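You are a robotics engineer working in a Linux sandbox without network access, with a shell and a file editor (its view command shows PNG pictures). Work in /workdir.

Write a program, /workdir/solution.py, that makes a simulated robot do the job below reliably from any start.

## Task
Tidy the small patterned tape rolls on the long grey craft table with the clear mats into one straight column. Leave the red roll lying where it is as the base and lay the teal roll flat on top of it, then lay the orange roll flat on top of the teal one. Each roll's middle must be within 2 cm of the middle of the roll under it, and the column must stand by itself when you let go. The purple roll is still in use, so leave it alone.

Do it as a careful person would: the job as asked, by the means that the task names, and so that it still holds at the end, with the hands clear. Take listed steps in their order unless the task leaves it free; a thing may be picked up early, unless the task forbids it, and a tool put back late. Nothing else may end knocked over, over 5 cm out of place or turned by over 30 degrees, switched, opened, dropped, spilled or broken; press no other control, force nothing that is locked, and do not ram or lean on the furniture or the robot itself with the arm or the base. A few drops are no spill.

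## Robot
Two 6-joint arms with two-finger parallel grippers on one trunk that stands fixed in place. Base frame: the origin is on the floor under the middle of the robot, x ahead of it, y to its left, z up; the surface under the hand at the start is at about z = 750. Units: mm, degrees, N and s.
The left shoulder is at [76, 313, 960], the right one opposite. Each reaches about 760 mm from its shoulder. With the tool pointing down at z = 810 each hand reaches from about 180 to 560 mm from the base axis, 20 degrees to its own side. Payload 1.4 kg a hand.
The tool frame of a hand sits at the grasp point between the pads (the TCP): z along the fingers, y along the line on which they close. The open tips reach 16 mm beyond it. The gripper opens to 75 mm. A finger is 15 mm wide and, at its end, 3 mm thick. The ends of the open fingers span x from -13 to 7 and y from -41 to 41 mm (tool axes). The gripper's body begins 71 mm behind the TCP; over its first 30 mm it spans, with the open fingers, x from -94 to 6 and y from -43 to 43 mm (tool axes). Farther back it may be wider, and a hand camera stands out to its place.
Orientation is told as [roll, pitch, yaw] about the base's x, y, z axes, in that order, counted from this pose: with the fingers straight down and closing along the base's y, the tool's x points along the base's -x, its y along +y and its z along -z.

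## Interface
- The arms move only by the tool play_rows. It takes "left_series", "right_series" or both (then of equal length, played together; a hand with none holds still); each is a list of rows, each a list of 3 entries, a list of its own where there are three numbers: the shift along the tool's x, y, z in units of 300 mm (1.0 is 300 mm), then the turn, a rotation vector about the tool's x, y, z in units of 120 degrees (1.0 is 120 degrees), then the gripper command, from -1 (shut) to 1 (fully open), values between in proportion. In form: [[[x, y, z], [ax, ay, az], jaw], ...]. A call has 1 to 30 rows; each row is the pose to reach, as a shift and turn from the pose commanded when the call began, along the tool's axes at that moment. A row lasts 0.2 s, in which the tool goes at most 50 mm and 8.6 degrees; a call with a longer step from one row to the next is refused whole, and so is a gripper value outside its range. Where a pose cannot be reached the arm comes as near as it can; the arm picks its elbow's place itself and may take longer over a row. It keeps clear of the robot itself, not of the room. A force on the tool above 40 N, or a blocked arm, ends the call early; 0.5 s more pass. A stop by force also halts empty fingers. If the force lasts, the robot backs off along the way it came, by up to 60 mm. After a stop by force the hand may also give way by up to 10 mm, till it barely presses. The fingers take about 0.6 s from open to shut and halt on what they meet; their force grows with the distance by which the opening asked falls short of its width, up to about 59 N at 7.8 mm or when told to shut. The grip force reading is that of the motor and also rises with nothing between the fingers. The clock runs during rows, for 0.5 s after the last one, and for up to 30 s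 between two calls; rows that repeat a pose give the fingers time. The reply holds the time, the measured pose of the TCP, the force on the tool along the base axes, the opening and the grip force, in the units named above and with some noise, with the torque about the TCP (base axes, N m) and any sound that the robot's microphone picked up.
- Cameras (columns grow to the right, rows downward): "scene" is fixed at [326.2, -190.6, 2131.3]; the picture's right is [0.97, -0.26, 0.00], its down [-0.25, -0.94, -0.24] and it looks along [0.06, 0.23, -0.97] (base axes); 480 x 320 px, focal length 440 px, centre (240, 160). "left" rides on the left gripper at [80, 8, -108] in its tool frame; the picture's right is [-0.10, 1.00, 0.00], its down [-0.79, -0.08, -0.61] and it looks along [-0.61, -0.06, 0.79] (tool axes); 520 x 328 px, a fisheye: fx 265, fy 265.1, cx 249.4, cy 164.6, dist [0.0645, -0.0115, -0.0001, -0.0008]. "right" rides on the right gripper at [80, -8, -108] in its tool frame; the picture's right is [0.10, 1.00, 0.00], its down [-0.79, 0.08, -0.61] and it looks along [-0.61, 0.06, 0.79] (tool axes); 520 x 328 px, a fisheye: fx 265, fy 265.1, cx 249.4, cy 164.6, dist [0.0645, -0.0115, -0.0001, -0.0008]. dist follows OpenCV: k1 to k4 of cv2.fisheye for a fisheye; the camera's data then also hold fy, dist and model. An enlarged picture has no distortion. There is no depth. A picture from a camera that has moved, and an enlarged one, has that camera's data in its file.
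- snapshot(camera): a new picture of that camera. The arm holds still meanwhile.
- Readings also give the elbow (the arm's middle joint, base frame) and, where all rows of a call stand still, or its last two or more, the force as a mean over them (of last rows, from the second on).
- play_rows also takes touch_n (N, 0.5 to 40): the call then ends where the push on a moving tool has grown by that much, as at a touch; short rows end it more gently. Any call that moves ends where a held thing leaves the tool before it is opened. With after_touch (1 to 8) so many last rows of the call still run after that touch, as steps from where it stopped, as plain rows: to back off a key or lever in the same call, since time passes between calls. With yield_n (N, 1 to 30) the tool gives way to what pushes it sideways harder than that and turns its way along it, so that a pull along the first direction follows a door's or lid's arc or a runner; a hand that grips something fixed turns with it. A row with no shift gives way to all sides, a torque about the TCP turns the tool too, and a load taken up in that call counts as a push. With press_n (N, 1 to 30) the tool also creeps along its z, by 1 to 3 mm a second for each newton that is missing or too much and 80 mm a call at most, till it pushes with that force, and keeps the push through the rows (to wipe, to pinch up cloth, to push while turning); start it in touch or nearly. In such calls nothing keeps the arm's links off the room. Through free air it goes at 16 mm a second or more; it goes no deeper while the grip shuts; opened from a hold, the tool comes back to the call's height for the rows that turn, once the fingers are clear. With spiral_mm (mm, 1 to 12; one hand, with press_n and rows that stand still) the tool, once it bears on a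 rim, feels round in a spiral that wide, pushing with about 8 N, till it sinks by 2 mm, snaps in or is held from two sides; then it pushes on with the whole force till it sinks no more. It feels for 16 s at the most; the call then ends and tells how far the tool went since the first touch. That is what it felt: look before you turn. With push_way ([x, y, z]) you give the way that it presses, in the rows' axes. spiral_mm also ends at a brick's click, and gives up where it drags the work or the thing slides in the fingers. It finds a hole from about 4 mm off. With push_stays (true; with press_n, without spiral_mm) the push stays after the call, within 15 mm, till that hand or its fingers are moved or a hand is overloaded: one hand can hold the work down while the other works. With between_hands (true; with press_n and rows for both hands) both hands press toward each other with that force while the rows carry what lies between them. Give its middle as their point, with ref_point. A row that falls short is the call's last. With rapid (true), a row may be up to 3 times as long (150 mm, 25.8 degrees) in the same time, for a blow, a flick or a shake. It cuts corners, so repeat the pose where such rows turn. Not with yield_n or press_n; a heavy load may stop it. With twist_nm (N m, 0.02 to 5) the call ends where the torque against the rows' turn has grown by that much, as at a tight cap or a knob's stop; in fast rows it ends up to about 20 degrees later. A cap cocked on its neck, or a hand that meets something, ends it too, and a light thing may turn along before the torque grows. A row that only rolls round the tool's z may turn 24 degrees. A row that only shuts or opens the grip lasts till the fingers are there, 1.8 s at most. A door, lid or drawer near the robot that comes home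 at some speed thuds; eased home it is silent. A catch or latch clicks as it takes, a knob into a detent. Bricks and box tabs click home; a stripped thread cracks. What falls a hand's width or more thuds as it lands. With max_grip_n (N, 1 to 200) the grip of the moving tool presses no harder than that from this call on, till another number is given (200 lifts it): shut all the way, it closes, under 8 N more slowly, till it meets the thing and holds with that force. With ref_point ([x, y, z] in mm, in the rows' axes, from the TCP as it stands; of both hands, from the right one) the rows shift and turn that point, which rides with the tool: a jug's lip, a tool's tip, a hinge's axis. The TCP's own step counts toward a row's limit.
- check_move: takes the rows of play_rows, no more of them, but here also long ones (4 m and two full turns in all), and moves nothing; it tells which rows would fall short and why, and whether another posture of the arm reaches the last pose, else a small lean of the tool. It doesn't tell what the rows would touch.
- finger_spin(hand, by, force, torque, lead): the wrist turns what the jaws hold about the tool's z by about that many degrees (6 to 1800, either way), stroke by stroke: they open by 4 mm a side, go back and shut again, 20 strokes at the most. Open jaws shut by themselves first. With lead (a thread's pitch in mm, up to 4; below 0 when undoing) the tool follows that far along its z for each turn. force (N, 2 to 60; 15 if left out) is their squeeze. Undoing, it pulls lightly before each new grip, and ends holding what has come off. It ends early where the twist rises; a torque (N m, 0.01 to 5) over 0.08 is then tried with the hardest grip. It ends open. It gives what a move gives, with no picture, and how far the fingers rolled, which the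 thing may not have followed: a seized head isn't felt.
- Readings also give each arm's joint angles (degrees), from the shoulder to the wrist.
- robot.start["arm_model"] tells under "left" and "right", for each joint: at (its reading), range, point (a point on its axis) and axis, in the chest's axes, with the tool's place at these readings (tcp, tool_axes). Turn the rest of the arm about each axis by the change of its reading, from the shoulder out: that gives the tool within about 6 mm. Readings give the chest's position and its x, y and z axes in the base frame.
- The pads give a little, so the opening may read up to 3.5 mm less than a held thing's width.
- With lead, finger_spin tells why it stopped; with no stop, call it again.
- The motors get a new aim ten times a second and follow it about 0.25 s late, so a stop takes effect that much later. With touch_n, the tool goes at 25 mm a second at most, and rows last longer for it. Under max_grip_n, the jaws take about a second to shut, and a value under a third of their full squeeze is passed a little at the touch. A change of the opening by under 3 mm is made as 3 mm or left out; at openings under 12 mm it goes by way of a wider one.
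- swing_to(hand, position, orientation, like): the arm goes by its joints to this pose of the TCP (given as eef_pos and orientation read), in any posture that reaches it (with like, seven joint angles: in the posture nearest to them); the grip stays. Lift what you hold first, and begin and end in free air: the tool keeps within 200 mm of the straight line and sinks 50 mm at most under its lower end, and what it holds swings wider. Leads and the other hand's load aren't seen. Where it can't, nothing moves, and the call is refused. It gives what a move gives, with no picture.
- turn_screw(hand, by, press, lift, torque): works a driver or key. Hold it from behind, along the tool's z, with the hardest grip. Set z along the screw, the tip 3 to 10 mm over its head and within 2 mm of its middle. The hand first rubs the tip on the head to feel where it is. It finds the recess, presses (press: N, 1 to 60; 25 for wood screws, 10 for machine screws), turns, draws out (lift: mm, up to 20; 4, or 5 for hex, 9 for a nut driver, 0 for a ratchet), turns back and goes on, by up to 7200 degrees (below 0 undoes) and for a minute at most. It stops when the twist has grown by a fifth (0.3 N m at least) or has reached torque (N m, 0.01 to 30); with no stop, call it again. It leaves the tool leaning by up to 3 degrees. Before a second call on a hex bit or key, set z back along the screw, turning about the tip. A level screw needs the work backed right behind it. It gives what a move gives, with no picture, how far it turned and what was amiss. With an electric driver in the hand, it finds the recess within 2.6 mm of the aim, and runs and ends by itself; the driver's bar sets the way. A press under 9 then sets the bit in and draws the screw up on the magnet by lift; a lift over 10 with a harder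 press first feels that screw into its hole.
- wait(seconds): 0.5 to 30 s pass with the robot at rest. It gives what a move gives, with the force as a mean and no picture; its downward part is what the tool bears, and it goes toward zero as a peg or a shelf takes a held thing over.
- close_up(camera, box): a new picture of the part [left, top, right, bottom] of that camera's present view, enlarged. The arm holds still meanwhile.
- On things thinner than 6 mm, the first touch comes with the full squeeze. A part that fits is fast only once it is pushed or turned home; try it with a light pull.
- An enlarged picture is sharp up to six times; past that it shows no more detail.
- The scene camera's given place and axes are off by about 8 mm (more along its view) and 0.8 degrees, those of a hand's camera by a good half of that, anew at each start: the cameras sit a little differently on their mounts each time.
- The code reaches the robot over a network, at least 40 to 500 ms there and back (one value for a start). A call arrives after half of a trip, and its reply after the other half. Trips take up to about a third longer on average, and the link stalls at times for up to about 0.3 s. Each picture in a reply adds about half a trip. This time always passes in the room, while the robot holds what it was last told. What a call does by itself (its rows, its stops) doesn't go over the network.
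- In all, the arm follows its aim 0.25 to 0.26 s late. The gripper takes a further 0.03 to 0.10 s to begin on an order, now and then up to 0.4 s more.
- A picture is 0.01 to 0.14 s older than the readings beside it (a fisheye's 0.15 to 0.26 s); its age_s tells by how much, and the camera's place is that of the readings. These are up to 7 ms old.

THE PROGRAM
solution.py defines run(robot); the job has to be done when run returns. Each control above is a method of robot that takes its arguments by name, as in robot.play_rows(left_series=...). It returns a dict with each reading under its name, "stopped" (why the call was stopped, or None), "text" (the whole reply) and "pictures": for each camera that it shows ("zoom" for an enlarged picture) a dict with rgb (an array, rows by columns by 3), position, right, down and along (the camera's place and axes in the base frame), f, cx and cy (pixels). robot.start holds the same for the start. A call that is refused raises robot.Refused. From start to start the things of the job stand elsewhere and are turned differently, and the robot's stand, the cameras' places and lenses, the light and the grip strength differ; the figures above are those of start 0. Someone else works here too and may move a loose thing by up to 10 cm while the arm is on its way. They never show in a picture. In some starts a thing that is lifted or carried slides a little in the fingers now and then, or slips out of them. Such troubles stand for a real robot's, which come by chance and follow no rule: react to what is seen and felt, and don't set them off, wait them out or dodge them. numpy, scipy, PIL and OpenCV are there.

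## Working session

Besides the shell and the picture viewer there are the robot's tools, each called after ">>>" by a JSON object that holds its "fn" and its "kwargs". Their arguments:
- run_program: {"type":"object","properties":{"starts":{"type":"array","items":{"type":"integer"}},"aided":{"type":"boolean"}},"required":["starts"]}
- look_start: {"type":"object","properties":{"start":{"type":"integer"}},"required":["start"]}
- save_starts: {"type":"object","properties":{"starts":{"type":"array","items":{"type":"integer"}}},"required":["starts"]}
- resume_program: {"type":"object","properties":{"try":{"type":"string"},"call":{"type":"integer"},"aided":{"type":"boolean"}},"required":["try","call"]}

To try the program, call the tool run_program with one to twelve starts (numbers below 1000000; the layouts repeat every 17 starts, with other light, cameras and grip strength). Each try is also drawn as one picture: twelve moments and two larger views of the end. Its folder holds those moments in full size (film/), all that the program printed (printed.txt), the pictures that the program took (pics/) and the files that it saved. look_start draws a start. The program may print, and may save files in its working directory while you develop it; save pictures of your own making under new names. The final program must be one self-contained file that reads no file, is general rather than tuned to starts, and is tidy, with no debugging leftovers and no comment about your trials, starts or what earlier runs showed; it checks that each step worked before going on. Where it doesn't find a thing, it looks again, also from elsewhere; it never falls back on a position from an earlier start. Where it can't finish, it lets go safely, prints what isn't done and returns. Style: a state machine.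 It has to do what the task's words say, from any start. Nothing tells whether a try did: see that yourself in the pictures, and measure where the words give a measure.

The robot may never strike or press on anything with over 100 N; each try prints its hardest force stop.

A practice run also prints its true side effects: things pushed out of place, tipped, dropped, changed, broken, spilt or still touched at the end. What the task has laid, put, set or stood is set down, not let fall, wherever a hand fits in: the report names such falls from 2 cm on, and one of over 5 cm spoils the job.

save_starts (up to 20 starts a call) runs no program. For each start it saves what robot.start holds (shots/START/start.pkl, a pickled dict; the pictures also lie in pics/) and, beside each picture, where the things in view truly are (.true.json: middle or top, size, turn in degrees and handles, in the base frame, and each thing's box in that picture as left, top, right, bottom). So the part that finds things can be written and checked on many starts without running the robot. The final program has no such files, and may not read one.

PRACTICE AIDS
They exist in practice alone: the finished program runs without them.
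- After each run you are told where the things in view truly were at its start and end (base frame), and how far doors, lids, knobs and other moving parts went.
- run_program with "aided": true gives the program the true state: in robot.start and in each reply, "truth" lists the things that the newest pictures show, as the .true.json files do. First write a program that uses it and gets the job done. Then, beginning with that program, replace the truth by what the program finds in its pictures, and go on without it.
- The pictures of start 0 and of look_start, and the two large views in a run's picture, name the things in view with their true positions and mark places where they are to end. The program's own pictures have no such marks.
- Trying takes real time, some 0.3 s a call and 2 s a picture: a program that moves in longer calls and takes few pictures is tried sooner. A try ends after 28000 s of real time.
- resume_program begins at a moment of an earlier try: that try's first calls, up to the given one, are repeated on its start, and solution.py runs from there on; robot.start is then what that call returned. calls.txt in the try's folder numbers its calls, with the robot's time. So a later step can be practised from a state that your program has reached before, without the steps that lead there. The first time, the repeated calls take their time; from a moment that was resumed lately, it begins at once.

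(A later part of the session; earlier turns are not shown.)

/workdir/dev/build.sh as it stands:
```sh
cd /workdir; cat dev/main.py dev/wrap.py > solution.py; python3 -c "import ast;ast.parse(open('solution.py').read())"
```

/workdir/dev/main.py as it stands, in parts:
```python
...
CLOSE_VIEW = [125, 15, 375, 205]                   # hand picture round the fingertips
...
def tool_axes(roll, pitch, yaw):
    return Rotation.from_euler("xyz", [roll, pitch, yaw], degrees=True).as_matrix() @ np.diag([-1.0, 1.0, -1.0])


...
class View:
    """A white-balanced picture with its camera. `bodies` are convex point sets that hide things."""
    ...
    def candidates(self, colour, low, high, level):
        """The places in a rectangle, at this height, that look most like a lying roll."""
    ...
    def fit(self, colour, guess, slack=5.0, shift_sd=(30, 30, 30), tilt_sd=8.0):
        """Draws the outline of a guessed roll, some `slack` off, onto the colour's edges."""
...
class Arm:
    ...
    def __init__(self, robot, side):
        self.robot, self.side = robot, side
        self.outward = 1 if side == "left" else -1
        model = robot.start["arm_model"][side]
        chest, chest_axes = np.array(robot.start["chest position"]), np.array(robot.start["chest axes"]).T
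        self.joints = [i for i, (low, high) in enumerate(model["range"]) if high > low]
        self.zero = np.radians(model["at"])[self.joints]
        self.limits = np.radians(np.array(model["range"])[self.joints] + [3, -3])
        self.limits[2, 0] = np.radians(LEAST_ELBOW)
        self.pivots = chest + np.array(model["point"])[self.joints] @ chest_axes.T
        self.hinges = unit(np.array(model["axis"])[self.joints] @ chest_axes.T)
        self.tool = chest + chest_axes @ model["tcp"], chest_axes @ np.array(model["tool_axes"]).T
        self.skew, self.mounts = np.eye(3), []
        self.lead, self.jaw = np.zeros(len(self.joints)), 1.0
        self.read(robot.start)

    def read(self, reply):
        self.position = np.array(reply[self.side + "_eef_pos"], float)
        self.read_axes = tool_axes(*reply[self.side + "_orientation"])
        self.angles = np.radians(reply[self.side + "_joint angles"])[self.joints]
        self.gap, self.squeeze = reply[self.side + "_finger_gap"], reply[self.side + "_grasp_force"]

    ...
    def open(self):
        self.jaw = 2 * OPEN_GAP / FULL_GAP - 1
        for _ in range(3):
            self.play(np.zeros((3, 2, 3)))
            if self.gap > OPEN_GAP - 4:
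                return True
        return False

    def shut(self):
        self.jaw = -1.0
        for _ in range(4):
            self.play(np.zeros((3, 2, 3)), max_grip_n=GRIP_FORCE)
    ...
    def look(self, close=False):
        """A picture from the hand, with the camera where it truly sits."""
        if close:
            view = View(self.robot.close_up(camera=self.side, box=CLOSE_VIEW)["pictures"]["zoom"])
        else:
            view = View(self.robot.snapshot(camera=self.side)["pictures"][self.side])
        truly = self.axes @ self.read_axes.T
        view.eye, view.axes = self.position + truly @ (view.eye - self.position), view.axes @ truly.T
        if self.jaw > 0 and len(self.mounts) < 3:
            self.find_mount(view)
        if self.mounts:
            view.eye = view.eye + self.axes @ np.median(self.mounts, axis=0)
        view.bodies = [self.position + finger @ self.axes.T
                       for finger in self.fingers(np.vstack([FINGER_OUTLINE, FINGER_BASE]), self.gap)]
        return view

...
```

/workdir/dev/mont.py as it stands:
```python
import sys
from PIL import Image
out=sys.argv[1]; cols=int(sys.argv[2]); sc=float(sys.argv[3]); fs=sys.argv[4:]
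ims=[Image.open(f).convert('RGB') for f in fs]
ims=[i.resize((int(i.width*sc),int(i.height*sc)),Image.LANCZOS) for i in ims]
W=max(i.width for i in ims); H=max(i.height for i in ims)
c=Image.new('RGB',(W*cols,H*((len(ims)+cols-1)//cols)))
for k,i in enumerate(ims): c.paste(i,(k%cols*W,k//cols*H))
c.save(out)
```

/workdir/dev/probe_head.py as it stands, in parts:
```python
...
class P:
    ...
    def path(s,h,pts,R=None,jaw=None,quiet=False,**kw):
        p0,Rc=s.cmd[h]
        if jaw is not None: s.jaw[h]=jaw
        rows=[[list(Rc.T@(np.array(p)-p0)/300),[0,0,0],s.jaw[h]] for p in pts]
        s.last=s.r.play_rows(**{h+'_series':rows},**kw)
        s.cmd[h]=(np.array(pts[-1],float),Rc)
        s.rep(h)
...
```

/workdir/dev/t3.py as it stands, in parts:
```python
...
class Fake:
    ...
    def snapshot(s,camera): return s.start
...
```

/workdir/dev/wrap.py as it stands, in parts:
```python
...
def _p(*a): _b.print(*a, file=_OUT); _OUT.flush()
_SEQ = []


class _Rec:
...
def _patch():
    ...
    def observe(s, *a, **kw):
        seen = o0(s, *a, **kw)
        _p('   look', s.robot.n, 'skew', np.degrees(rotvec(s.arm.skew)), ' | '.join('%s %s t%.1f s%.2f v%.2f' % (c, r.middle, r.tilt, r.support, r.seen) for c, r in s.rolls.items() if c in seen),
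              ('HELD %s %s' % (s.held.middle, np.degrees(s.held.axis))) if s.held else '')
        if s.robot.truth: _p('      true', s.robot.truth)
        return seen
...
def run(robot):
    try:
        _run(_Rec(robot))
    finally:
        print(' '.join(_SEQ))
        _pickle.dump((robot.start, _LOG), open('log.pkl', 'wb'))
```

>>> {"fn": "run_program", "kwargs": {"starts": [2,6,4,1,3,5], "aided": true}}

```text
start 2: the program ran to its end; ended at 144 s after 94 calls; force stops 0; side effects: none; picture: runs/010_start2/film.png
truly, at the start (base frame, mm): washi tape middle [466.0, 88.0, 759.0], turned 33.0 degrees; washi tape middle [590.0, 0.0, 759.0], turned -90.0 degrees; washi tape middle [441.0, -242.0, 759.0], turned -179.0 degrees; washi tape middle [666.0, 113.0, 759.0], turned -148.0 degrees; craft mat middle [602.0, 5.0, 751.0], turned -91.0 degrees
truly, at the end (base frame, mm): washi tape middle [590.0, -1.0, 774.0], turned 29.0 degrees; washi tape middle [590.0, 0.0, 759.0], turned -90.0 degrees; washi tape middle [591.0, 1.0, 789.0], turned -150.0 degrees; washi tape middle [666.0, 113.0, 759.0], turned -148.0 degrees
Done: teal lies on red and orange on teal.
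survey plan approach descend take carry centre carry set_aside release inspect survey plan approach descend take carry centre touch_down release inspect survey plan approach descend take carry centre touch_down release inspect survey plan finish

start 6: the program ran to its end; ended at 100 s after 68 calls; force stops 0; side effects: none; picture: runs/010_start6/film.png
truly, at the start (base frame, mm): washi tape middle [385.0, 149.0, 759.0], turned 90.0 degrees; washi tape middle [540.0, -50.0, 759.0], turned -90.0 degrees; washi tape middle [472.0, -76.0, 759.0], turned -89.0 degrees; washi tape middle [673.0, 90.0, 759.0], turned 111.0 degrees; craft mat middle [552.0, -45.0, 751.0], turned -91.0 degrees
truly, at the end (base frame, mm): washi tape middle [541.0, -51.0, 774.0], turned 62.0 degrees; washi tape middle [540.0, -50.0, 759.0], turned -90.0 degrees; washi tape middle [544.0, -50.0, 789.0], turned -91.0 degrees; washi tape middle [673.0, 90.0, 759.0], turned 111.0 degrees
Done: teal lies on red and orange on teal.
survey plan approach descend take carry centre touch_down release inspect survey plan approach descend take carry centre touch_down release inspect survey plan finish

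start 4: the program ran to its end; ended at 119 s after 96 calls; force stops 0; side effects: none; picture: runs/010_start4/film.png
truly, at the start (base frame, mm): washi tape middle [512.0, 76.0, 759.0], turned -48.0 degrees; washi tape middle [490.0, 0.0, 759.0], turned -90.0 degrees; washi tape middle [483.0, -230.0, 759.0], turned 12.0 degrees; washi tape middle [679.0, -77.0, 759.0], turned 7.0 degrees; craft mat middle [502.0, 5.0, 751.0], turned -91.0 degrees; paint bottle middle [729.0, -329.0, 817.0], turned 128.0 degrees; paint bottle middle [721.0, -367.0, 817.0], turned 87.0 degrees; paint bottle middle [749.0, -296.0, 817.0], turned 159.0 degrees; paint bottle middle [725.0, -407.0, 817.0], turned -4.0 degrees; paint bottle middle [763.0, -343.0, 817.0], turned 88.0 degrees
truly, at the end (base frame, mm): washi tape middle [489.0, 0.0, 774.0], turned -54.0 degrees; washi tape middle [490.0, 0.0, 759.0], turned -90.0 degrees; washi tape middle [487.0, 1.0, 789.0], turned 44.0 degrees; washi tape middle [679.0, -77.0, 759.0], turned 7.0 degrees
Done: teal lies on red and orange on teal.
survey plan approach descend take carry centre touch_down release inspect survey plan approach survey plan approach descend take carry set_aside release inspect survey plan approach descend take carry centre touch_down release inspect survey plan finish

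start 1: the program ran to its end; ended at 94 s after 61 calls; force stops 0; side effects: none; picture: runs/010_start1/film.png
truly, at the start (base frame, mm): washi tape middle [561.0, 182.0, 759.0], turned 136.0 degrees; washi tape middle [490.0, 50.0, 759.0], turned -90.0 degrees; washi tape middle [401.0, -158.0, 759.0], turned 106.0 degrees; washi tape middle [667.0, -60.0, 759.0], turned -92.0 degrees; craft mat middle [502.0, 55.0, 751.0], turned -91.0 degrees
truly, at the end (base frame, mm): washi tape middle [489.0, 49.0, 774.0], turned 120.0 degrees; washi tape middle [490.0, 50.0, 759.0], turned -90.0 degrees; washi tape middle [491.0, 53.0, 789.0], turned 116.0 degrees; washi tape middle [667.0, -60.0, 759.0], turned -92.0 degrees; craft mat middle [482.0, -772.0, 751.0], turned -91.0 degrees
Done: teal lies on red and orange on teal.
survey plan approach descend take carry centre touch_down release inspect survey plan approach descend take carry centre touch_down release inspect survey plan finish

start 3: the program ran to its end; ended at 94 s after 66 calls; force stops 0; side effects: none; picture: runs/010_start3/film.png
truly, at the start (base frame, mm): washi tape middle [437.0, 63.0, 759.0], turned -149.0 degrees; washi tape middle [540.0, 0.0, 759.0], turned -90.0 degrees; washi tape middle [460.0, -283.0, 759.0], turned 27.0 degrees; washi tape middle [591.0, 100.0, 759.0], turned 106.0 degrees; craft mat middle [552.0, 5.0, 751.0], turned -91.0 degrees; scrap tub middle [680.0, 730.0, 790.0], turned -90.0 degrees
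truly, at the end (base frame, mm): washi tape middle [542.0, -1.0, 774.0], turned -150.0 degrees; washi tape middle [540.0, 0.0, 759.0], turned -90.0 degrees; washi tape middle [542.0, -1.0, 789.0], turned 58.0 degrees; washi tape middle [591.0, 100.0, 759.0], turned 106.0 degrees
Done: teal lies on red and orange on teal.
survey plan approach descend take carry centre touch_down release inspect survey plan approach descend take carry centre touch_down release inspect survey plan finish

start 5: the program ran to its end; ended at 87 s after 64 calls; force stops 0; side effects: none; picture: runs/010_start5/film.png
truly, at the start (base frame, mm): washi tape middle [528.0, 176.0, 759.0], turned 175.0 degrees; washi tape middle [540.0, 50.0, 759.0], turned -90.0 degrees; washi tape middle [424.0, -29.0, 759.0], turned 8.0 degrees; washi tape middle [583.0, -23.0, 759.0], turned 132.0 degrees; craft mat middle [552.0, 55.0, 751.0], turned -91.0 degrees
truly, at the end (base frame, mm): washi tape middle [541.0, 48.0, 774.0], turned 150.0 degrees; washi tape middle [540.0, 50.0, 759.0], turned -90.0 degrees; washi tape middle [542.0, 48.0, 789.0], turned 31.0 degrees; washi tape middle [583.0, -23.0, 759.0], turned 132.0 degrees; craft mat middle [532.0, -772.0, 751.0], turned -91.0 degrees
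Done: teal lies on red and orange on teal.
survey plan approach descend take carry centre touch_down release inspect survey plan approach descend take carry centre touch_down release inspect survey plan finish
```

```bash
cd /workdir && grep -v "mount" runs/010_start2/dev.txt | cut -c1-280 | sed -n 20,62p; echo ------; grep -v "mount" runs/010_start4/dev.txt | cut -c1-280 | sed -n '/INSPECT/,$p' | sed -n 1,75p; ls runs/010_start4/pics/*.png | xargs -n1 basename | tr '\n' ' '
```

```text
   look 16 skew [ 2.7 -4.3 -1.9] red [597.6  -4.3 748.2] t0.6 s0.60 v1.00 | teal [474.8  93.9 748.6] t0.0 s0.90 v1.00 
      true [[466.0, 88.0, 759.0], [590.0, 0.0, 759.0], [441.0, -242.0, 759.0], [666.0, 113.0, 759.0]]
TAKE call 16 t 21.5
   look 18 skew [ 2.7 -4.3 -1.9] red [598.3  -4.2 748.3] t0.2 s0.50 v0.83 | teal [474.9  93.8 748.8] t0.2 s0.92 v0.78 HELD [ 1.5 -0.1 12.2] [-36.4  -0.4 -44.3]
      true [[466.0, 88.0, 759.0], [590.0, 0.0, 759.0], [441.0, -242.0, 759.0], [666.0, 113.0, 759.0]]
CARRY call 18 t 25.4
   move l [469.1  97.  804.9] by [ 0.   0.  45.7] err [ 1.8 -0.7 -0.7] [0. 0. 0.] gap 42.8 20.3
   move l [622.3  51.4 804.5] by [151.4 -44.9   0.3] err [ 6.1 -3.3 17.5] [-0.6 -1.8  0.1] gap 42.8 21.0
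   look 21 skew [ 3.1 -5.8 -2.3] red [594.7   6.5 743.8] t0.0 s0.89 v1.00 | teal [632.7  44.7 805.7] t3.0 s0.90 v0.81 | purple [678.4 116.1 741.9] t1.0 s0.86 v1.00 HELD [ 7.  -0.6 15.7] [-36.7  -0.1 -44. ]
      true [[620.0, 41.0, 815.0], [590.0, 0.0, 759.0], [441.0, -242.0, 759.0], [666.0, 113.0, 759.0]]
   plan teal -> red left 40 -29
CENTRE call 21 t 30.4
   move l [590.9   9.3 795.4] by [-37.5 -38.8 -26.6] err [-5.3  4.4 -8.9] [0.4 1.3 0.1] gap 42.8 21.0
   look 23 skew [ 3.1 -5.8 -2.3] teal [587.5  13.  776. ] t27.0 s0.51 v0.76 HELD [5.  0.4 9.5] [-52.1  -1.6 -23.8]
      true [[581.0, 7.0, 783.0], [590.0, 0.0, 759.0], [441.0, -242.0, 759.0], [666.0, 113.0, 759.0]]
CARRY call 23 t 33.3
   move l [585.6  13.7 805. ] by [ 0.   0.  18.5] err [-2.1  0.7 -5.9] [0.5 0.7 0.1] gap 42.8 20.7
   plan teal -> red left 40 -29
SET_ASIDE call 24 t 35.4
   move l [494.7   3.6 806.1] by [-88.8 -10.8   7. ] err [ 0.3 -0.7 -1.4] [-0.1 -0.4  0.2] gap 42.8 20.5
   look 26 skew [ 3.9 -3.9 -2.8] red [606.8  -4.6 746. ] t0.0 s0.90 v0.87 | teal [501.2  -1.4 793.4] t0.8 s0.92 v0.77 HELD [ 1.1  0.1 13.5] [-36.1  -0.1 -44.5]
      true [[491.0, -6.0, 802.0], [590.0, 0.0, 759.0], [441.0, -242.0, 759.0], [666.0, 113.0, 759.0]]
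   move l [495.    2.9 788.4] by [  0.    0.  -16.4] err [-0.6  0.2  2.5] [-0.1 -0.2  0. ] gap 42.8 20.5
   move l [494.4   3.1 781.5] by [ 0.   0.  -9.4] err [-0.1 -0.1 -0.8] [ 0.1  0.1 -0. ] gap 42.8 21.0
   move l [494.3   3.  772.7] by [ 0.  0. -8.] err [-0.2 -0.1  0.3] [0. 0. 0.] gap 42.8 21.0
   move l [494.1   2.9 765. ] by [ 0.  0. -8.] err [0.1 0.  0. ] [0.1 0.1 0. ] gap 42.8 21.1
   move l [494.2   2.9 757. ] by [ 0.  0. -8.] err [ 1.5 -1.3  4. ] [-0.4 -0.5 -0. ] gap 42.8 21.1
   move l [495.7   1.6 753. ] by [ 0.  0. -8.] err [ 0.9 -0.5  7.8] [-0.2 -0.2  0. ] gap 42.8 20.5
   look 33 skew [ 3.9 -3.9 -2.8] red [608.   -3.9 746.7] t0.1 s0.75 v0.39 | teal [501.9  -2.7 750.1] t0.4 s0.90 v0.78 HELD [ 1.7 -0.  12.4] [-36.4  -0.4 -44.3]
      true [[493.0, -8.0, 759.0], [590.0, 0.0, 759.0], [441.0, -242.0, 759.0], [666.0, 113.0, 759.0]]
RELEASE call 33 t 46.4
   move l [500.4   8.1 801.3] by [ 0.  0. 40.] err [ -1.7  -3.9 -12.9] [-0.3  0.7 -0.5] gap 67.8 0.1
   move l [498.7   4.2 801.3] by [ 0.   0.  12.9] err [-1.   0.7 -1.5] [ 0.2  0.2 -0. ] gap 67.8 0.1
INSPECT call 36 t 51.7
   look 37 skew [ 2.7 -4.5 -2. ] red [602.9  -2.5 750. ] t0.2 s0.81 v0.87 | teal [501.9  -3.1 750.3] t0.0 s0.88 v1.00 
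      true [[493.0, -8.0, 759.0], [590.0, 0.0, 759.0], [441.0, -242.0, 759.0], [666.0, 113.0, 759.0]]
SURVEY call 37 t 51.7
   move l [290. 450. 930.] by [-207.7  445.1  130.2] err [-0.3  0.4 -8.6] [-1.3  0.2 -0.7] gap 67.8 0.0
   rolls {'red': array([602.9,  -2.5, 750. ]), 'orange': array([ 439.2, -224.7,  759.5]), 'teal': array([501.9,  -3.1, 750.3]), 'purple': array([678.4, 116.1, 741.9])}
PLAN call 39 t 57.6
   plan teal -> red right 40 34
APPROACH call 39 t 57.6
   move r [475.8 -20.7 831.9] by [187.1 428.7 -94.6] err [2.  0.8 6.6] [ 0.  -0.8 -0.1] gap 68.0 0.0
------
INSPECT call 33 t 33.7
   look 34 skew [-0.6 -0.5  0.2] red [491.9  -1.5 760.7] t1.2 s0.62 v0.26 | teal [491.   -1.6 775.6] t0.0 s0.88 v1.00 
      true [[489.0, 0.0, 774.0], [490.0, 0.0, 759.0], [483.0, -230.0, 759.0], [679.0, -77.0, 759.0]]
SURVEY call 34 t 33.7
   move l [290. 450. 930.] by [-197.2  448.9  106.9] err [-0.2 -0.7 -4.7] [-0.6 -0.   0.2] gap 68.4 0.0
   rolls {'red': array([491.9,  -1.5, 760.7]), 'orange': array([ 468.4, -237.3,  759.5]), 'teal': array([491. ,  -1.6, 775.6]), 'purple': array([686.3, -86.7, 759.7])}
PLAN call 36 t 39.0
   plan orange -> teal right 20 9
APPROACH call 36 t 39.0
   move r [ 441.6 -241.4  842.6] by [152.  206.9 -87.1] err [ 2.1 -1.   1.5] [-0.   0.1 -0.1] gap 68.0 0.0
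   look 39 skew [0. 0. 0.]  
      true [[489.0, 0.0, 774.0], [490.0, 0.0, 759.0], [483.0, -230.0, 759.0], [679.0, -77.0, 759.0]]
   plan orange -> teal right 20 9
SURVEY call 39 t 44.7
   move r [ 290. -450.  930.] by [-153.7 -207.6   85.9] err [-2.8  0.8 -0.1] [0.1 0.1 0.2] gap 68.0 0.1
   rolls {'red': array([491.9,  -1.5, 760.7]), 'teal': array([491. ,  -1.6, 775.6]), 'purple': array([686.3, -86.7, 759.7]), 'orange': array([ 468.4, -237.3,  759.5])}
PLAN call 42 t 48.1
   plan orange -> teal right 20 9
APPROACH call 42 t 48.1
   move r [ 441.6 -241.4  842.6] by [154.3 207.9 -87.4] err [ 3.3 -1.2 -1. ] [-0.3 -0.1 -0.5] gap 68.0 0.0
   look 45 skew [-1.5 -4.1  0.6] orange [ 488.4 -227.5  752.6] t0.0 s0.74 v1.00 
      true [[489.0, 0.0, 774.0], [490.0, 0.0, 759.0], [483.0, -230.0, 759.0], [679.0, -77.0, 759.0]]
   plan orange -> teal right 20 10
DESCEND call 45 t 53.5
   move r [ 486.4 -227.9  810.7] by [ 41.5  14.7 -30.9] err [-2.9  0.2 -0.5] [-0.1  0.5  0.4] gap 68.0 0.1
   look 47 skew [-1.5 -3.3  0.5] orange [ 485.2 -229.5  753.9] t0.0 s0.66 v1.00 
      true [[489.0, 0.0, 774.0], [490.0, 0.0, 759.0], [483.0, -230.0, 759.0], [679.0, -77.0, 759.0]]
   move r [ 483.4 -229.9  791. ] by [ -0.1  -2.2 -19.2] err [ 0.4 -0.   1. ] [ 0.1 -0.3 -0. ] gap 68.0 0.1
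   look 49 skew [-1.5 -3.1  0.6] orange [ 485.  -231.2  753.8] t0.0 s0.78 v1.00 
      true [[489.0, 0.0, 774.0], [490.0, 0.0, 759.0], [483.0, -230.0, 759.0], [679.0, -77.0, 759.0]]
   move r [ 483.3 -231.6  766.9] by [ -0.5  -1.7 -25.1] err [-0.7  0.3  1.3] [ 0.1 -0.1 -0.1] gap 68.0 0.1
   look 51 skew [-1.5 -2.9  0.5] orange [ 484.7 -231.3  753.9] t0.0 s0.80 v1.00 
      true [[489.0, 0.0, 774.0], [490.0, 0.0, 759.0], [483.0, -230.0, 759.0], [679.0, -77.0, 759.0]]
TAKE call 51 t 58.4
   look 53 skew [-1.5 -2.9  0.5] orange [ 482.3 -231.   754.7] t0.9 s0.88 v0.81 HELD [ 3.1  0.1 10.6] [-18.7   0.9 -54.1]
      true [[489.0, 0.0, 774.0], [490.0, 0.0, 759.0], [481.0, -230.0, 760.0], [679.0, -77.0, 759.0]]
CARRY call 53 t 61.0
   move r [ 481.9 -231.2  821.6] by [ 0.   0.  55.9] err [ 0.9 -0.2 -1.9] [-0.1  0.4 -0.1] gap 42.6 23.8
   move r [525.  -51.4 820.7] by [ 42.2 180.    1. ] err [ 2.4 -0.5  5.1] [-0.2 -0.6 -0.1] gap 42.6 23.5
   look 56 skew [-1.7 -4.3  0.6] red [491.1   1.1 755.2] t1.4 s0.73 v0.25 | teal [489.8   0.9 770.1] t0.0 s0.68 v1.00 | purple [691.2 -66.1 755.2] t0.4 s0.66 v0.88 | orange [530.2 -49.5 808.7] t11.4 s0.78 v0.82 HELD [ 2.7  0.2 17.3] [ -9.6  -0.6 -56.5]
      true [[489.0, 0.0, 774.0], [490.0, 0.0, 759.0], [527.0, -51.0, 814.0], [679.0, -77.0, 759.0]]
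   plan orange -> teal right 20 10
SET_ASIDE call 56 t 65.7
   move r [398.4  -1.4 818.2] by [-129.    50.5   -7.6] err [-1.1 -1.9 -2. ] [ 0.1  0.4 -0.2] gap 42.6 23.4
   look 58 skew [-1.7 -4.3  0.6] red [496.9   6.2 755.7] t0.0 s0.77 v0.17 | teal [491.1   3.1 770.3] t0.0 s0.45 v0.42 | orange [399.3  -0.8 799.1] t10.1 s0.78 v0.82 HELD [ 2.9  0.4 17.2] [ -9.7  -0.7 -56.5]
      true [[489.0, 0.0, 774.0], [490.0, 0.0, 759.0], [396.0, -1.0, 803.0], [679.0, -77.0, 759.0]]
   move r [397.3  -3.3 794.1] by [  0.    0.  -22.1] err [-0.2  0.7  1.9] [-0.1 -0.2  0.1] gap 42.6 24.4
   move r [397.1  -2.6 784. ] by [  0.   0. -12.] err [0.6 0.6 1. ] [ 0.1 -0.1 -0. ] gap 42.6 24.5
   move r [397.7  -2.  777. ] by [ 0.  0. -8.] err [-0.7  0.4  0.3] [0. 0. 0.] gap 42.6 24.2
   move r [397.   -1.6 769.3] by [ 0.  0. -8.] err [ 0.1 -0.3  5.2] [0. 0. 0.] gap 42.6 23.9
   move r [397.1  -1.9 766.5] by [ 0.  0. -8.] err [1.  0.7 5.8] [ 0.3 -0.3 -0. ] gap 42.6 24.7
   look 64 skew [-1.7 -4.3  0.6] red [496.    8.3 755.7] t0.0 s0.42 v0.14 | orange [398.7  -0.  757.5] t6.0 s0.90 v0.83 HELD [ 4.   0.5 14.3] [-14.3   0.1 -55.5]
      true [[489.0, 0.0, 774.0], [490.0, 0.0, 759.0], [397.0, 1.0, 761.0], [679.0, -77.0, 759.0]]
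RELEASE call 64 t 74.8
   move r [398.9  -2.1 807.9] by [ 0.  0. 40.] err [ 0.8 -0.4 -8. ] [-0.5  0.5 -0.1] gap 67.6 0.1
   move r [399.7  -2.5 807.9] by [0. 0. 8.] err [-1.2 -1.  -1.7] [-0.2  0.2  0.1] gap 67.6 0.0
INSPECT call 67 t 79.2
   look 68 skew [-0.9 -3.2  0.4] orange [399.8   0.9 756.7] t0.0 s0.70 v1.00 
      true [[489.0, 0.0, 774.0], [490.0, 0.0, 759.0], [397.0, 2.0, 759.0], [679.0, -77.0, 759.0]]
SURVEY call 68 t 79.2
   move r [ 290. -450.  930.] by [-108.5 -446.5  123.8] err [-4.1  1.3 -6.5] [ 1.3 -0.3  0.3] gap 67.6 0.0
   rolls {'red': array([496. ,   8.3, 755.7]), 'teal': array([491.1,   3.1, 770.3]), 'purple': array([691.2, -66.1, 755.2]), 'orange': array([399.8,   0.9, 756.7])}
PLAN call 70 t 84.4
   plan orange -> teal left 20 -41
APPROACH call 70 t 84.4
   move l [379.5  18.8 839.7] by [  88.9 -431.5  -86.7] err [-2.1 -0.3  2. ] [-0.1 -0.3  0.2] gap 68.4 0.0
   look 73 skew [-1.  -0.3  0.4] red [492.4  -3.7 758.3] t0.5 s0.76 v0.28 | teal [491.2  -3.9 773.4] t0.5 s0.93 v0.53 | orange [397.8  -2.2 757.6] t0.0 s0.98 v1.00 
      true [[489.0, 0.0, 774.0], [490.0, 0.0, 759.0], [397.0, 2.0, 759.0], [679.0, -77.0, 759.0]]
   plan orange -> teal left 20 -42
DESCEND call 73 t 90.6
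   move l [396.1  -0.9 815.6] by [ 18.7 -19.4 -26.1] err [-0.8  0.1  0.9] [ 0.  -0.3 -0.1] gap 68.4 0.1
   look 75 skew [-0.5 -0.4  0.2] red [491.6  -4.  758.8] t0.6 s0.65 v0.30 | teal [490.8  -4.1 773.8] t0.6 s0.84 v0.46 | orange [396.7  -2.  759.4] t0.0 s0.90 v1.00 
      true [[489.0, 0.0, 774.0], [490.0, 0.0, 759.0], [397.0, 2.0, 759.0], [679.0, -77.0, 759.0]]
   move l [395.   -0.6 796.4] by [ -0.3   0.2 -20.1] err [-1.4  0.  -0.7] [0. 0. 0.] gap 68.4 0.1
   look 77 skew [-0.5 -0.3  0.2] red [492.   -4.2 758.8] t0.1 s0.45 v0.23 | teal [491.8  -4.9 773.8] t0.1 s0.97 v0.26 | orange [396.8  -2.2 759.5] t0.0 s0.92 v1.00 
000_left.png 000_right.png 000_scene.png 003_scene.png 004_zoom.png 005_zoom.png 006_zoom.png 007_zoom.png 011_left.png 013_zoom.png 015_zoom.png 018_zoom.png 020_zoom.png 024_left.png 026_zoom.png 028_zoom.png 031_zoom.png 033_zoom.png 035_zoom.png 039_zoom.png 042_scene.png 046_right.png 048_scene.png 049_zoom.png 053_right.png 055_zoom.png 057_zoom.png 059_zoom.png 062_zoom.png 065_right.png 068_right.png 075_zoom.png 080_zoom.png 083_scene.png 087_left.png 089_zoom.png 091_zoom.png 094_zoom.png 096_zoom.png 100_left.png 102_zoom.png 104_zoom.png 107_zoom.png 111_zoom.png 114_scene.png 
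```

```bash
cd /workdir && ls runs/010_start2/pics/*.png | xargs -n1 basename | head -20 | tr '\n' ' '; python3 dev/mont.py /tmp/m.png 3 0.9 runs/010_start4/pics/0{46,53,65,55,62,75}_*.png runs/010_start2/pics/02[0-9]_*.png
```

```text
000_left.png 000_right.png 000_scene.png 004_scene.png 005_zoom.png 006_zoom.png 007_zoom.png 008_zoom.png 012_left.png 014_zoom.png 016_zoom.png 019_zoom.png 022_zoom.png 026_left.png 028_zoom.png 032_left.png 041_zoom.png 046_zoom.png 049_scene.png 053_right.png xargs: basename: terminated by signal 13
```

View /tmp/m.png

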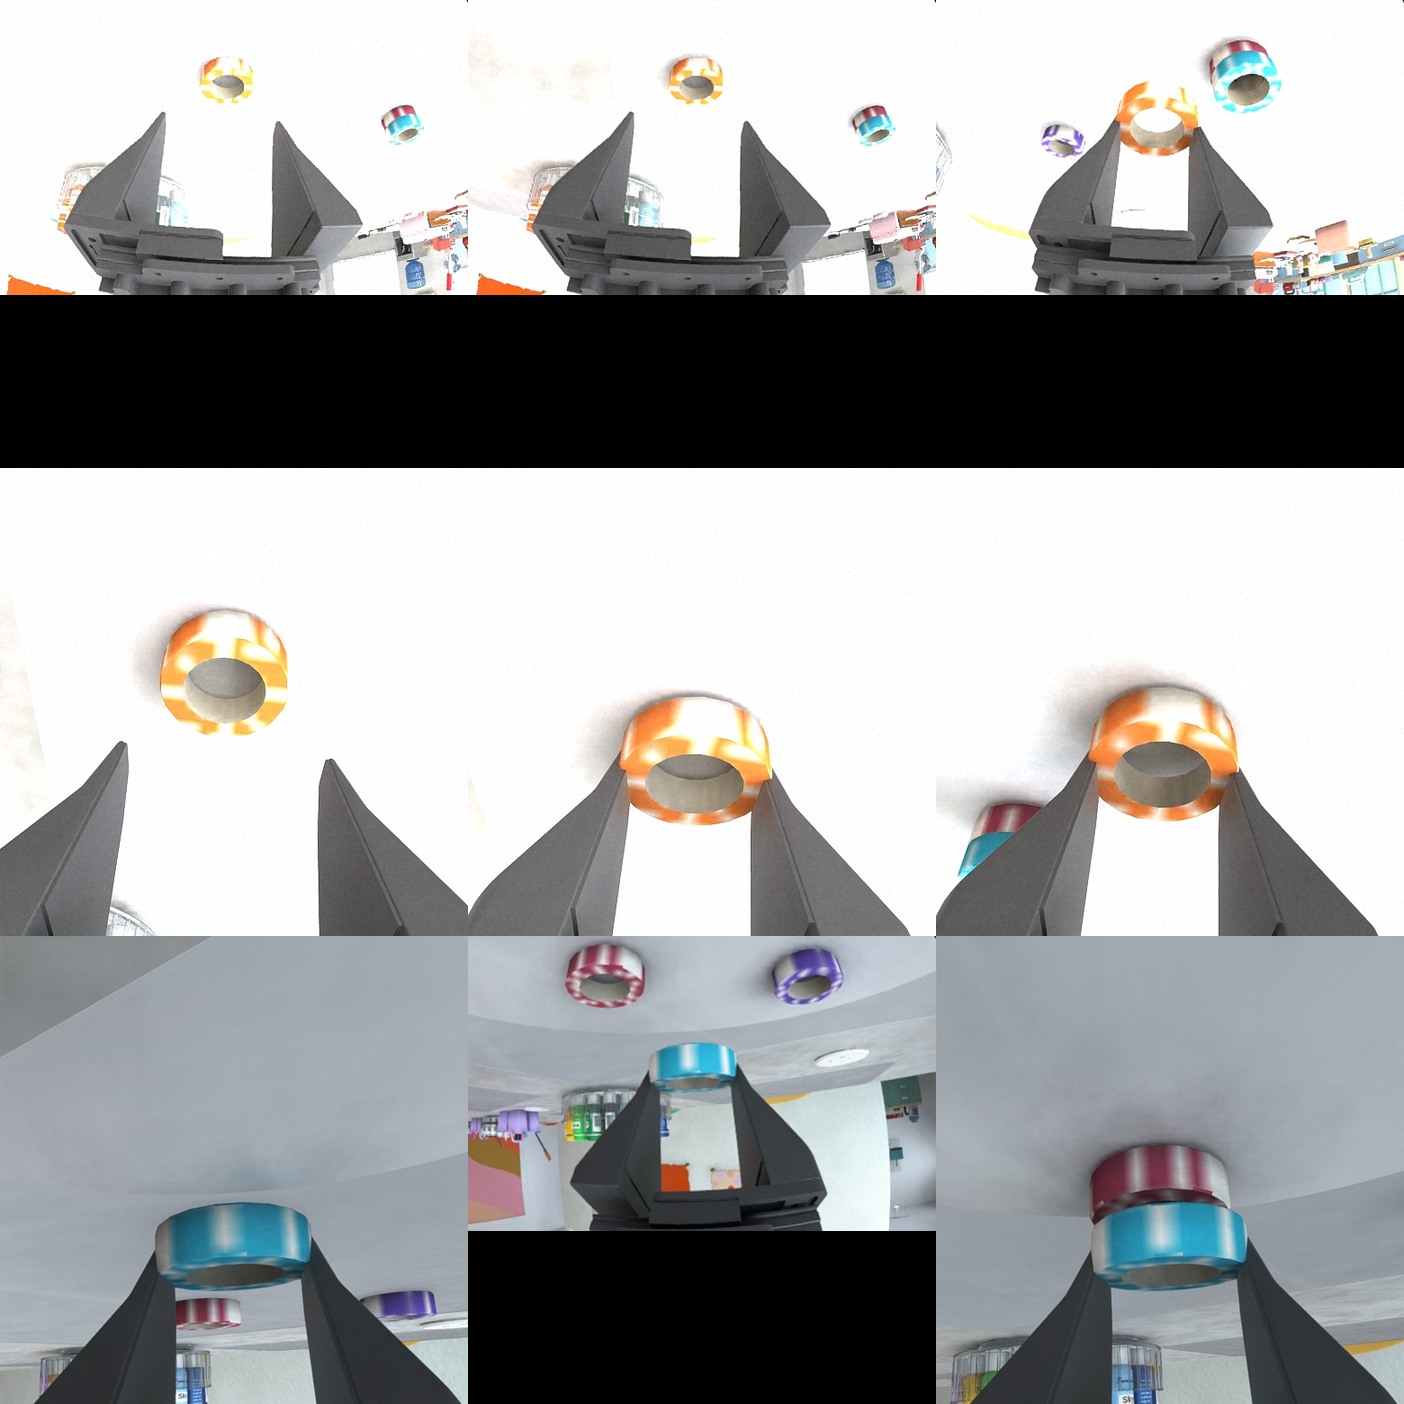

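```bash
cd /workdir && grep mount runs/010_start4/dev.txt; cat > dev/creep.py <<'EOF'
import sys; sys.path.insert(0,'dev')
from main import *
import pickle
np.set_printoptions(linewidth=200,suppress=True,precision=1)
for r in sys.argv[1:]:
    st,log=pickle.load(open(f'{r}/log.pkl','rb'))
    last=dict(st); eye={s:tool_axes(*st[s+'_orientation']).T@(np.array(st['pictures'][s]['position'])-st[s+'_eef_pos']) for s in ('left','right')}
    out=[]
    for i,(k,kw,rep) in enumerate(log):
        if 'left_eef_pos' in rep: last=rep
        s=kw.get('camera')
        if s in eye:
            p=list(rep['pictures'].values())[0]
            d=np.array(p['position'])-(last[s+'_eef_pos']+tool_axes(*last[s+'_orientation'])@eye[s])
            out.append((i+1,round(float(np.linalg.norm(d)),1)))
    print(r,[o for o in out if o[1]>0.7], 'median',np.median([o[1] for o in out]))
EOF
python3 dev/creep.py runs/010_start*; python3 - <<'EOF'
import pickle
st,log=pickle.load(open('/workdir/runs/010_start2/log.pkl','rb'))
print(log[19][2]['text']); print(log[21][2]['text']);print(log[20][2]['text']); print(log[20][2].keys())
EOF
```

```text
   mount [array([ 0.9, -3.9, -1.3])]
   mount [array([ 1.1, -4.2, -1.7])]
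   mount [array([ 0.7, -4. , -1.6])]
   mount [array([-0.7,  2.7, -0.8])]
   mount [array([-0.9,  2.7, -0.8])]
   mount [array([-0.7,  2.5, -1.6])]
runs/010_start1 [] median 0.4
runs/010_start2 [(21, 4.4), (44, 0.8), (55, 0.9), (77, 0.9), (82, 0.8), (92, 0.9)] median 0.5
runs/010_start3 [(12, 0.8), (16, 1.0), (21, 0.8), (23, 0.9), (32, 0.8), (54, 1.1)] median 0.6
runs/010_start4 [(64, 0.8), (68, 0.8)] median 0.4
runs/010_start5 [] median 0.3
runs/010_start6 [] median 0.4
t: 30.4
left_eef_pos: [628.4, 48.1, 822.0]
left_orientation: [4.0, -36.9, -31.7]
left_wrist_force: [1.8, -2.4, 2.5]
left_moment: [0.06, 0.02, 0.09]
left_finger_gap: 42.8
left_grasp_force: 21.0
left_joint angles: [24.2, 65.8, 0.0, 44.3, 32.8, 89.5, -6.0]
left_elbow: [297.9, 193.0, 1067.9]
right_eef_pos: [288.5, -449.4, 927.0]
right_orientation: [0.1, -19.4, -16.4]
right_wrist_force: [-0.8, -0.6, 0.0]
right_moment: [-0.03, 0.07, -0.05]
right_finger_gap: 75.0
right_grasp_force: 0.1
right_joint angles: [-34.2, -6.6, 0.0, 122.6, 45.5, 84.1, -16.8]
right_elbow: [51.9, -294.0, 1221.9]
left joints allow a turn about the tool's z of: [110.0, -120.0]
chest position: [-0.0, -0.1, 960.1]
chest axes: [[1.0, 0.0, 0.0], [0.0, 1.0, 0.0], [0.0, 0.0, 1.0]]
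t: 33.3
left_eef_pos: [585.6, 13.7, 786.5]
left_orientation: [4.2, -32.6, -31.0]
left_wrist_force: [-2.7, 2.0, 0.7]
left_moment: [-0.03, -0.02, -0.05]
left_finger_gap: 42.8
left_grasp_force: 21.0
left_joint angles: [29.6, 65.5, 0.0, 51.5, 30.4, 93.5, -1.1]
left_elbow: [286.0, 170.8, 1069.9]
right_eef_pos: [288.4, -449.4, 927.0]
right_orientation: [0.1, -19.4, -16.4]
right_wrist_force: [0.0, 0.8, 1.1]
right_moment: [0.01, 0.05, -0.06]
right_finger_gap: 75.0
right_grasp_force: 0.0
right_joint angles: [-34.2, -6.5, 0.0, 122.6, 45.4, 84.1, -16.8]
right_elbow: [51.9, -294.0, 1221.9]
left joints allow a turn about the tool's z of: [120.0, -120.0]
chest position: [-0.0, -0.1, 960.1]
chest axes: [[1.0, 0.0, 0.0], [0.0, 1.0, 0.0], [0.0, 0.0, 1.0]]
taken
dict_keys(['stopped', 'text', 'taken', 'truth', 'pictures'])
```

```bash
cd /workdir && python3 - <<'EOF'
s=open('dev/main.py').read()
old=s[s.index("        if close:\n            view = View(self.robot.close_up"):s.index("        truly = self.axes @ self.read_axes.T")]
new='''        for _ in range(3):
            if close:
                view = View(self.robot.close_up(camera=self.side, box=CLOSE_VIEW)["pictures"]["zoom"])
            else:
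                view = View(self.robot.snapshot(camera=self.side)["pictures"][self.side])
            if np.linalg.norm(self.position + self.read_axes @ self.camera - view.eye) < 1.6:
                break
            self.read(self.robot.wait(seconds=0.5))        # the arm was still settling
'''
s=s.replace(old,new)
s=s.replace('''        self.read(robot.start)

''','''        self.read(robot.start)
        self.camera = self.read_axes.T @ (robot.start["pictures"][side]["position"] - self.position)

''')
s=s.replace('"""A picture from the hand, with the camera where it truly sits."""','"""A picture from the hand at rest, with the camera where it truly sits."""')
open('dev/main.py','w').write(s)
w=open('dev/wrap.py').read()
w=w.replace("        seen = o0(s, *a, **kw)\n","""        cp = lambda r: r and (r.middle.copy(), r.axis.copy(), r.support, r.seen)
        pre = dict(rolls={c: cp(r) for c, r in s.rolls.items()}, held=cp(s.held), grip=cp(s.grip), colour=s.colour, base=s.base, side=s.arm.side,
                   skew=s.arm.skew.copy(), mounts=list(s.arm.mounts), jaw=s.arm.jaw, state=_SEQ[-1])
        seen = o0(s, *a, **kw)
        _OBS.append(dict(pre, n=s.robot.n, seen=set(seen), after={c: cp(r) for c, r in s.rolls.items()}))
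""").replace("_SEQ = []\n","_SEQ = []\n_OBS = []\n").replace("        print(' '.join(_SEQ))\n","        print(' '.join(_SEQ))\n        _pickle.dump(_OBS, open('obs.pkl', 'wb'))\n")
open('dev/wrap.py','w').write(w)
EOF
sh dev/build.sh
cat > dev/t4.py <<'EOF'
import sys; sys.path.insert(0,'dev')
from main import *
import pickle
np.set_printoptions(linewidth=200,suppress=True,precision=2)
st,log=pickle.load(open('runs/010_start4/log.pkl','rb'))
for n in (39,45):
    v=View(log[n-1][2]['pictures']['right'])
    p=np.array([468.4,-237.3,759.5])
    for g in v.candidates('orange',p-130,p+130,p[2]):
        r=v.fit('orange',g); print(n,g.middle,r.middle,r.tilt,r.support,r.seen)
    print(v.picture['rgb'][62:118:5,228:278:6].reshape(12,-1,3)[[2,4,6,9]].tolist())
EOF
python3 dev/t4.py
```

```text
39 [ 470.4 -238.3  759.5] [ 483.92 -233.45  746.48] 4.783409339020448 0.5153846153846153 1.0
[[[191, 120, 83], [255, 141, 70], [249, 205, 137], [255, 254, 251], [252, 253, 252], [252, 249, 250], [255, 255, 245], [255, 254, 209], [239, 233, 200]], [[243, 173, 92], [255, 255, 212], [252, 236, 115], [255, 239, 142], [255, 255, 255], [255, 236, 131], [255, 255, 214], [255, 255, 235], [254, 255, 162]], [[250, 225, 99], [255, 247, 192], [160, 157, 156], [158, 156, 155], [157, 156, 152], [150, 144, 136], [127, 121, 113], [187, 167, 106], [248, 231, 100]], [[255, 248, 185], [252, 228, 104], [255, 255, 199], [255, 249, 221], [230, 216, 195], [211, 197, 166], [255, 255, 248], [253, 239, 115], [255, 255, 201]]]
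45 [ 470.4 -238.3  759.5] [ 482.28 -233.66  748.45] 4.391051037729184 0.7384615384615385 1.0
[[[204, 176, 163], [208, 105, 49], [236, 136, 65], [255, 253, 247], [252, 251, 252], [255, 255, 255], [254, 252, 248], [243, 180, 105], [255, 242, 221]], [[216, 130, 75], [255, 228, 154], [254, 201, 103], [254, 194, 88], [255, 255, 252], [255, 228, 138], [255, 255, 197], [255, 255, 243], [255, 255, 197]], [[254, 188, 81], [247, 197, 109], [136, 135, 134], [145, 140, 139], [142, 138, 136], [133, 127, 121], [112, 110, 102], [127, 103, 76], [255, 200, 84]], [[255, 226, 173], [254, 192, 83], [254, 221, 166], [203, 196, 174], [185, 174, 155], [176, 167, 143], [149, 136, 117], [251, 213, 114], [247, 191, 89]]]
```

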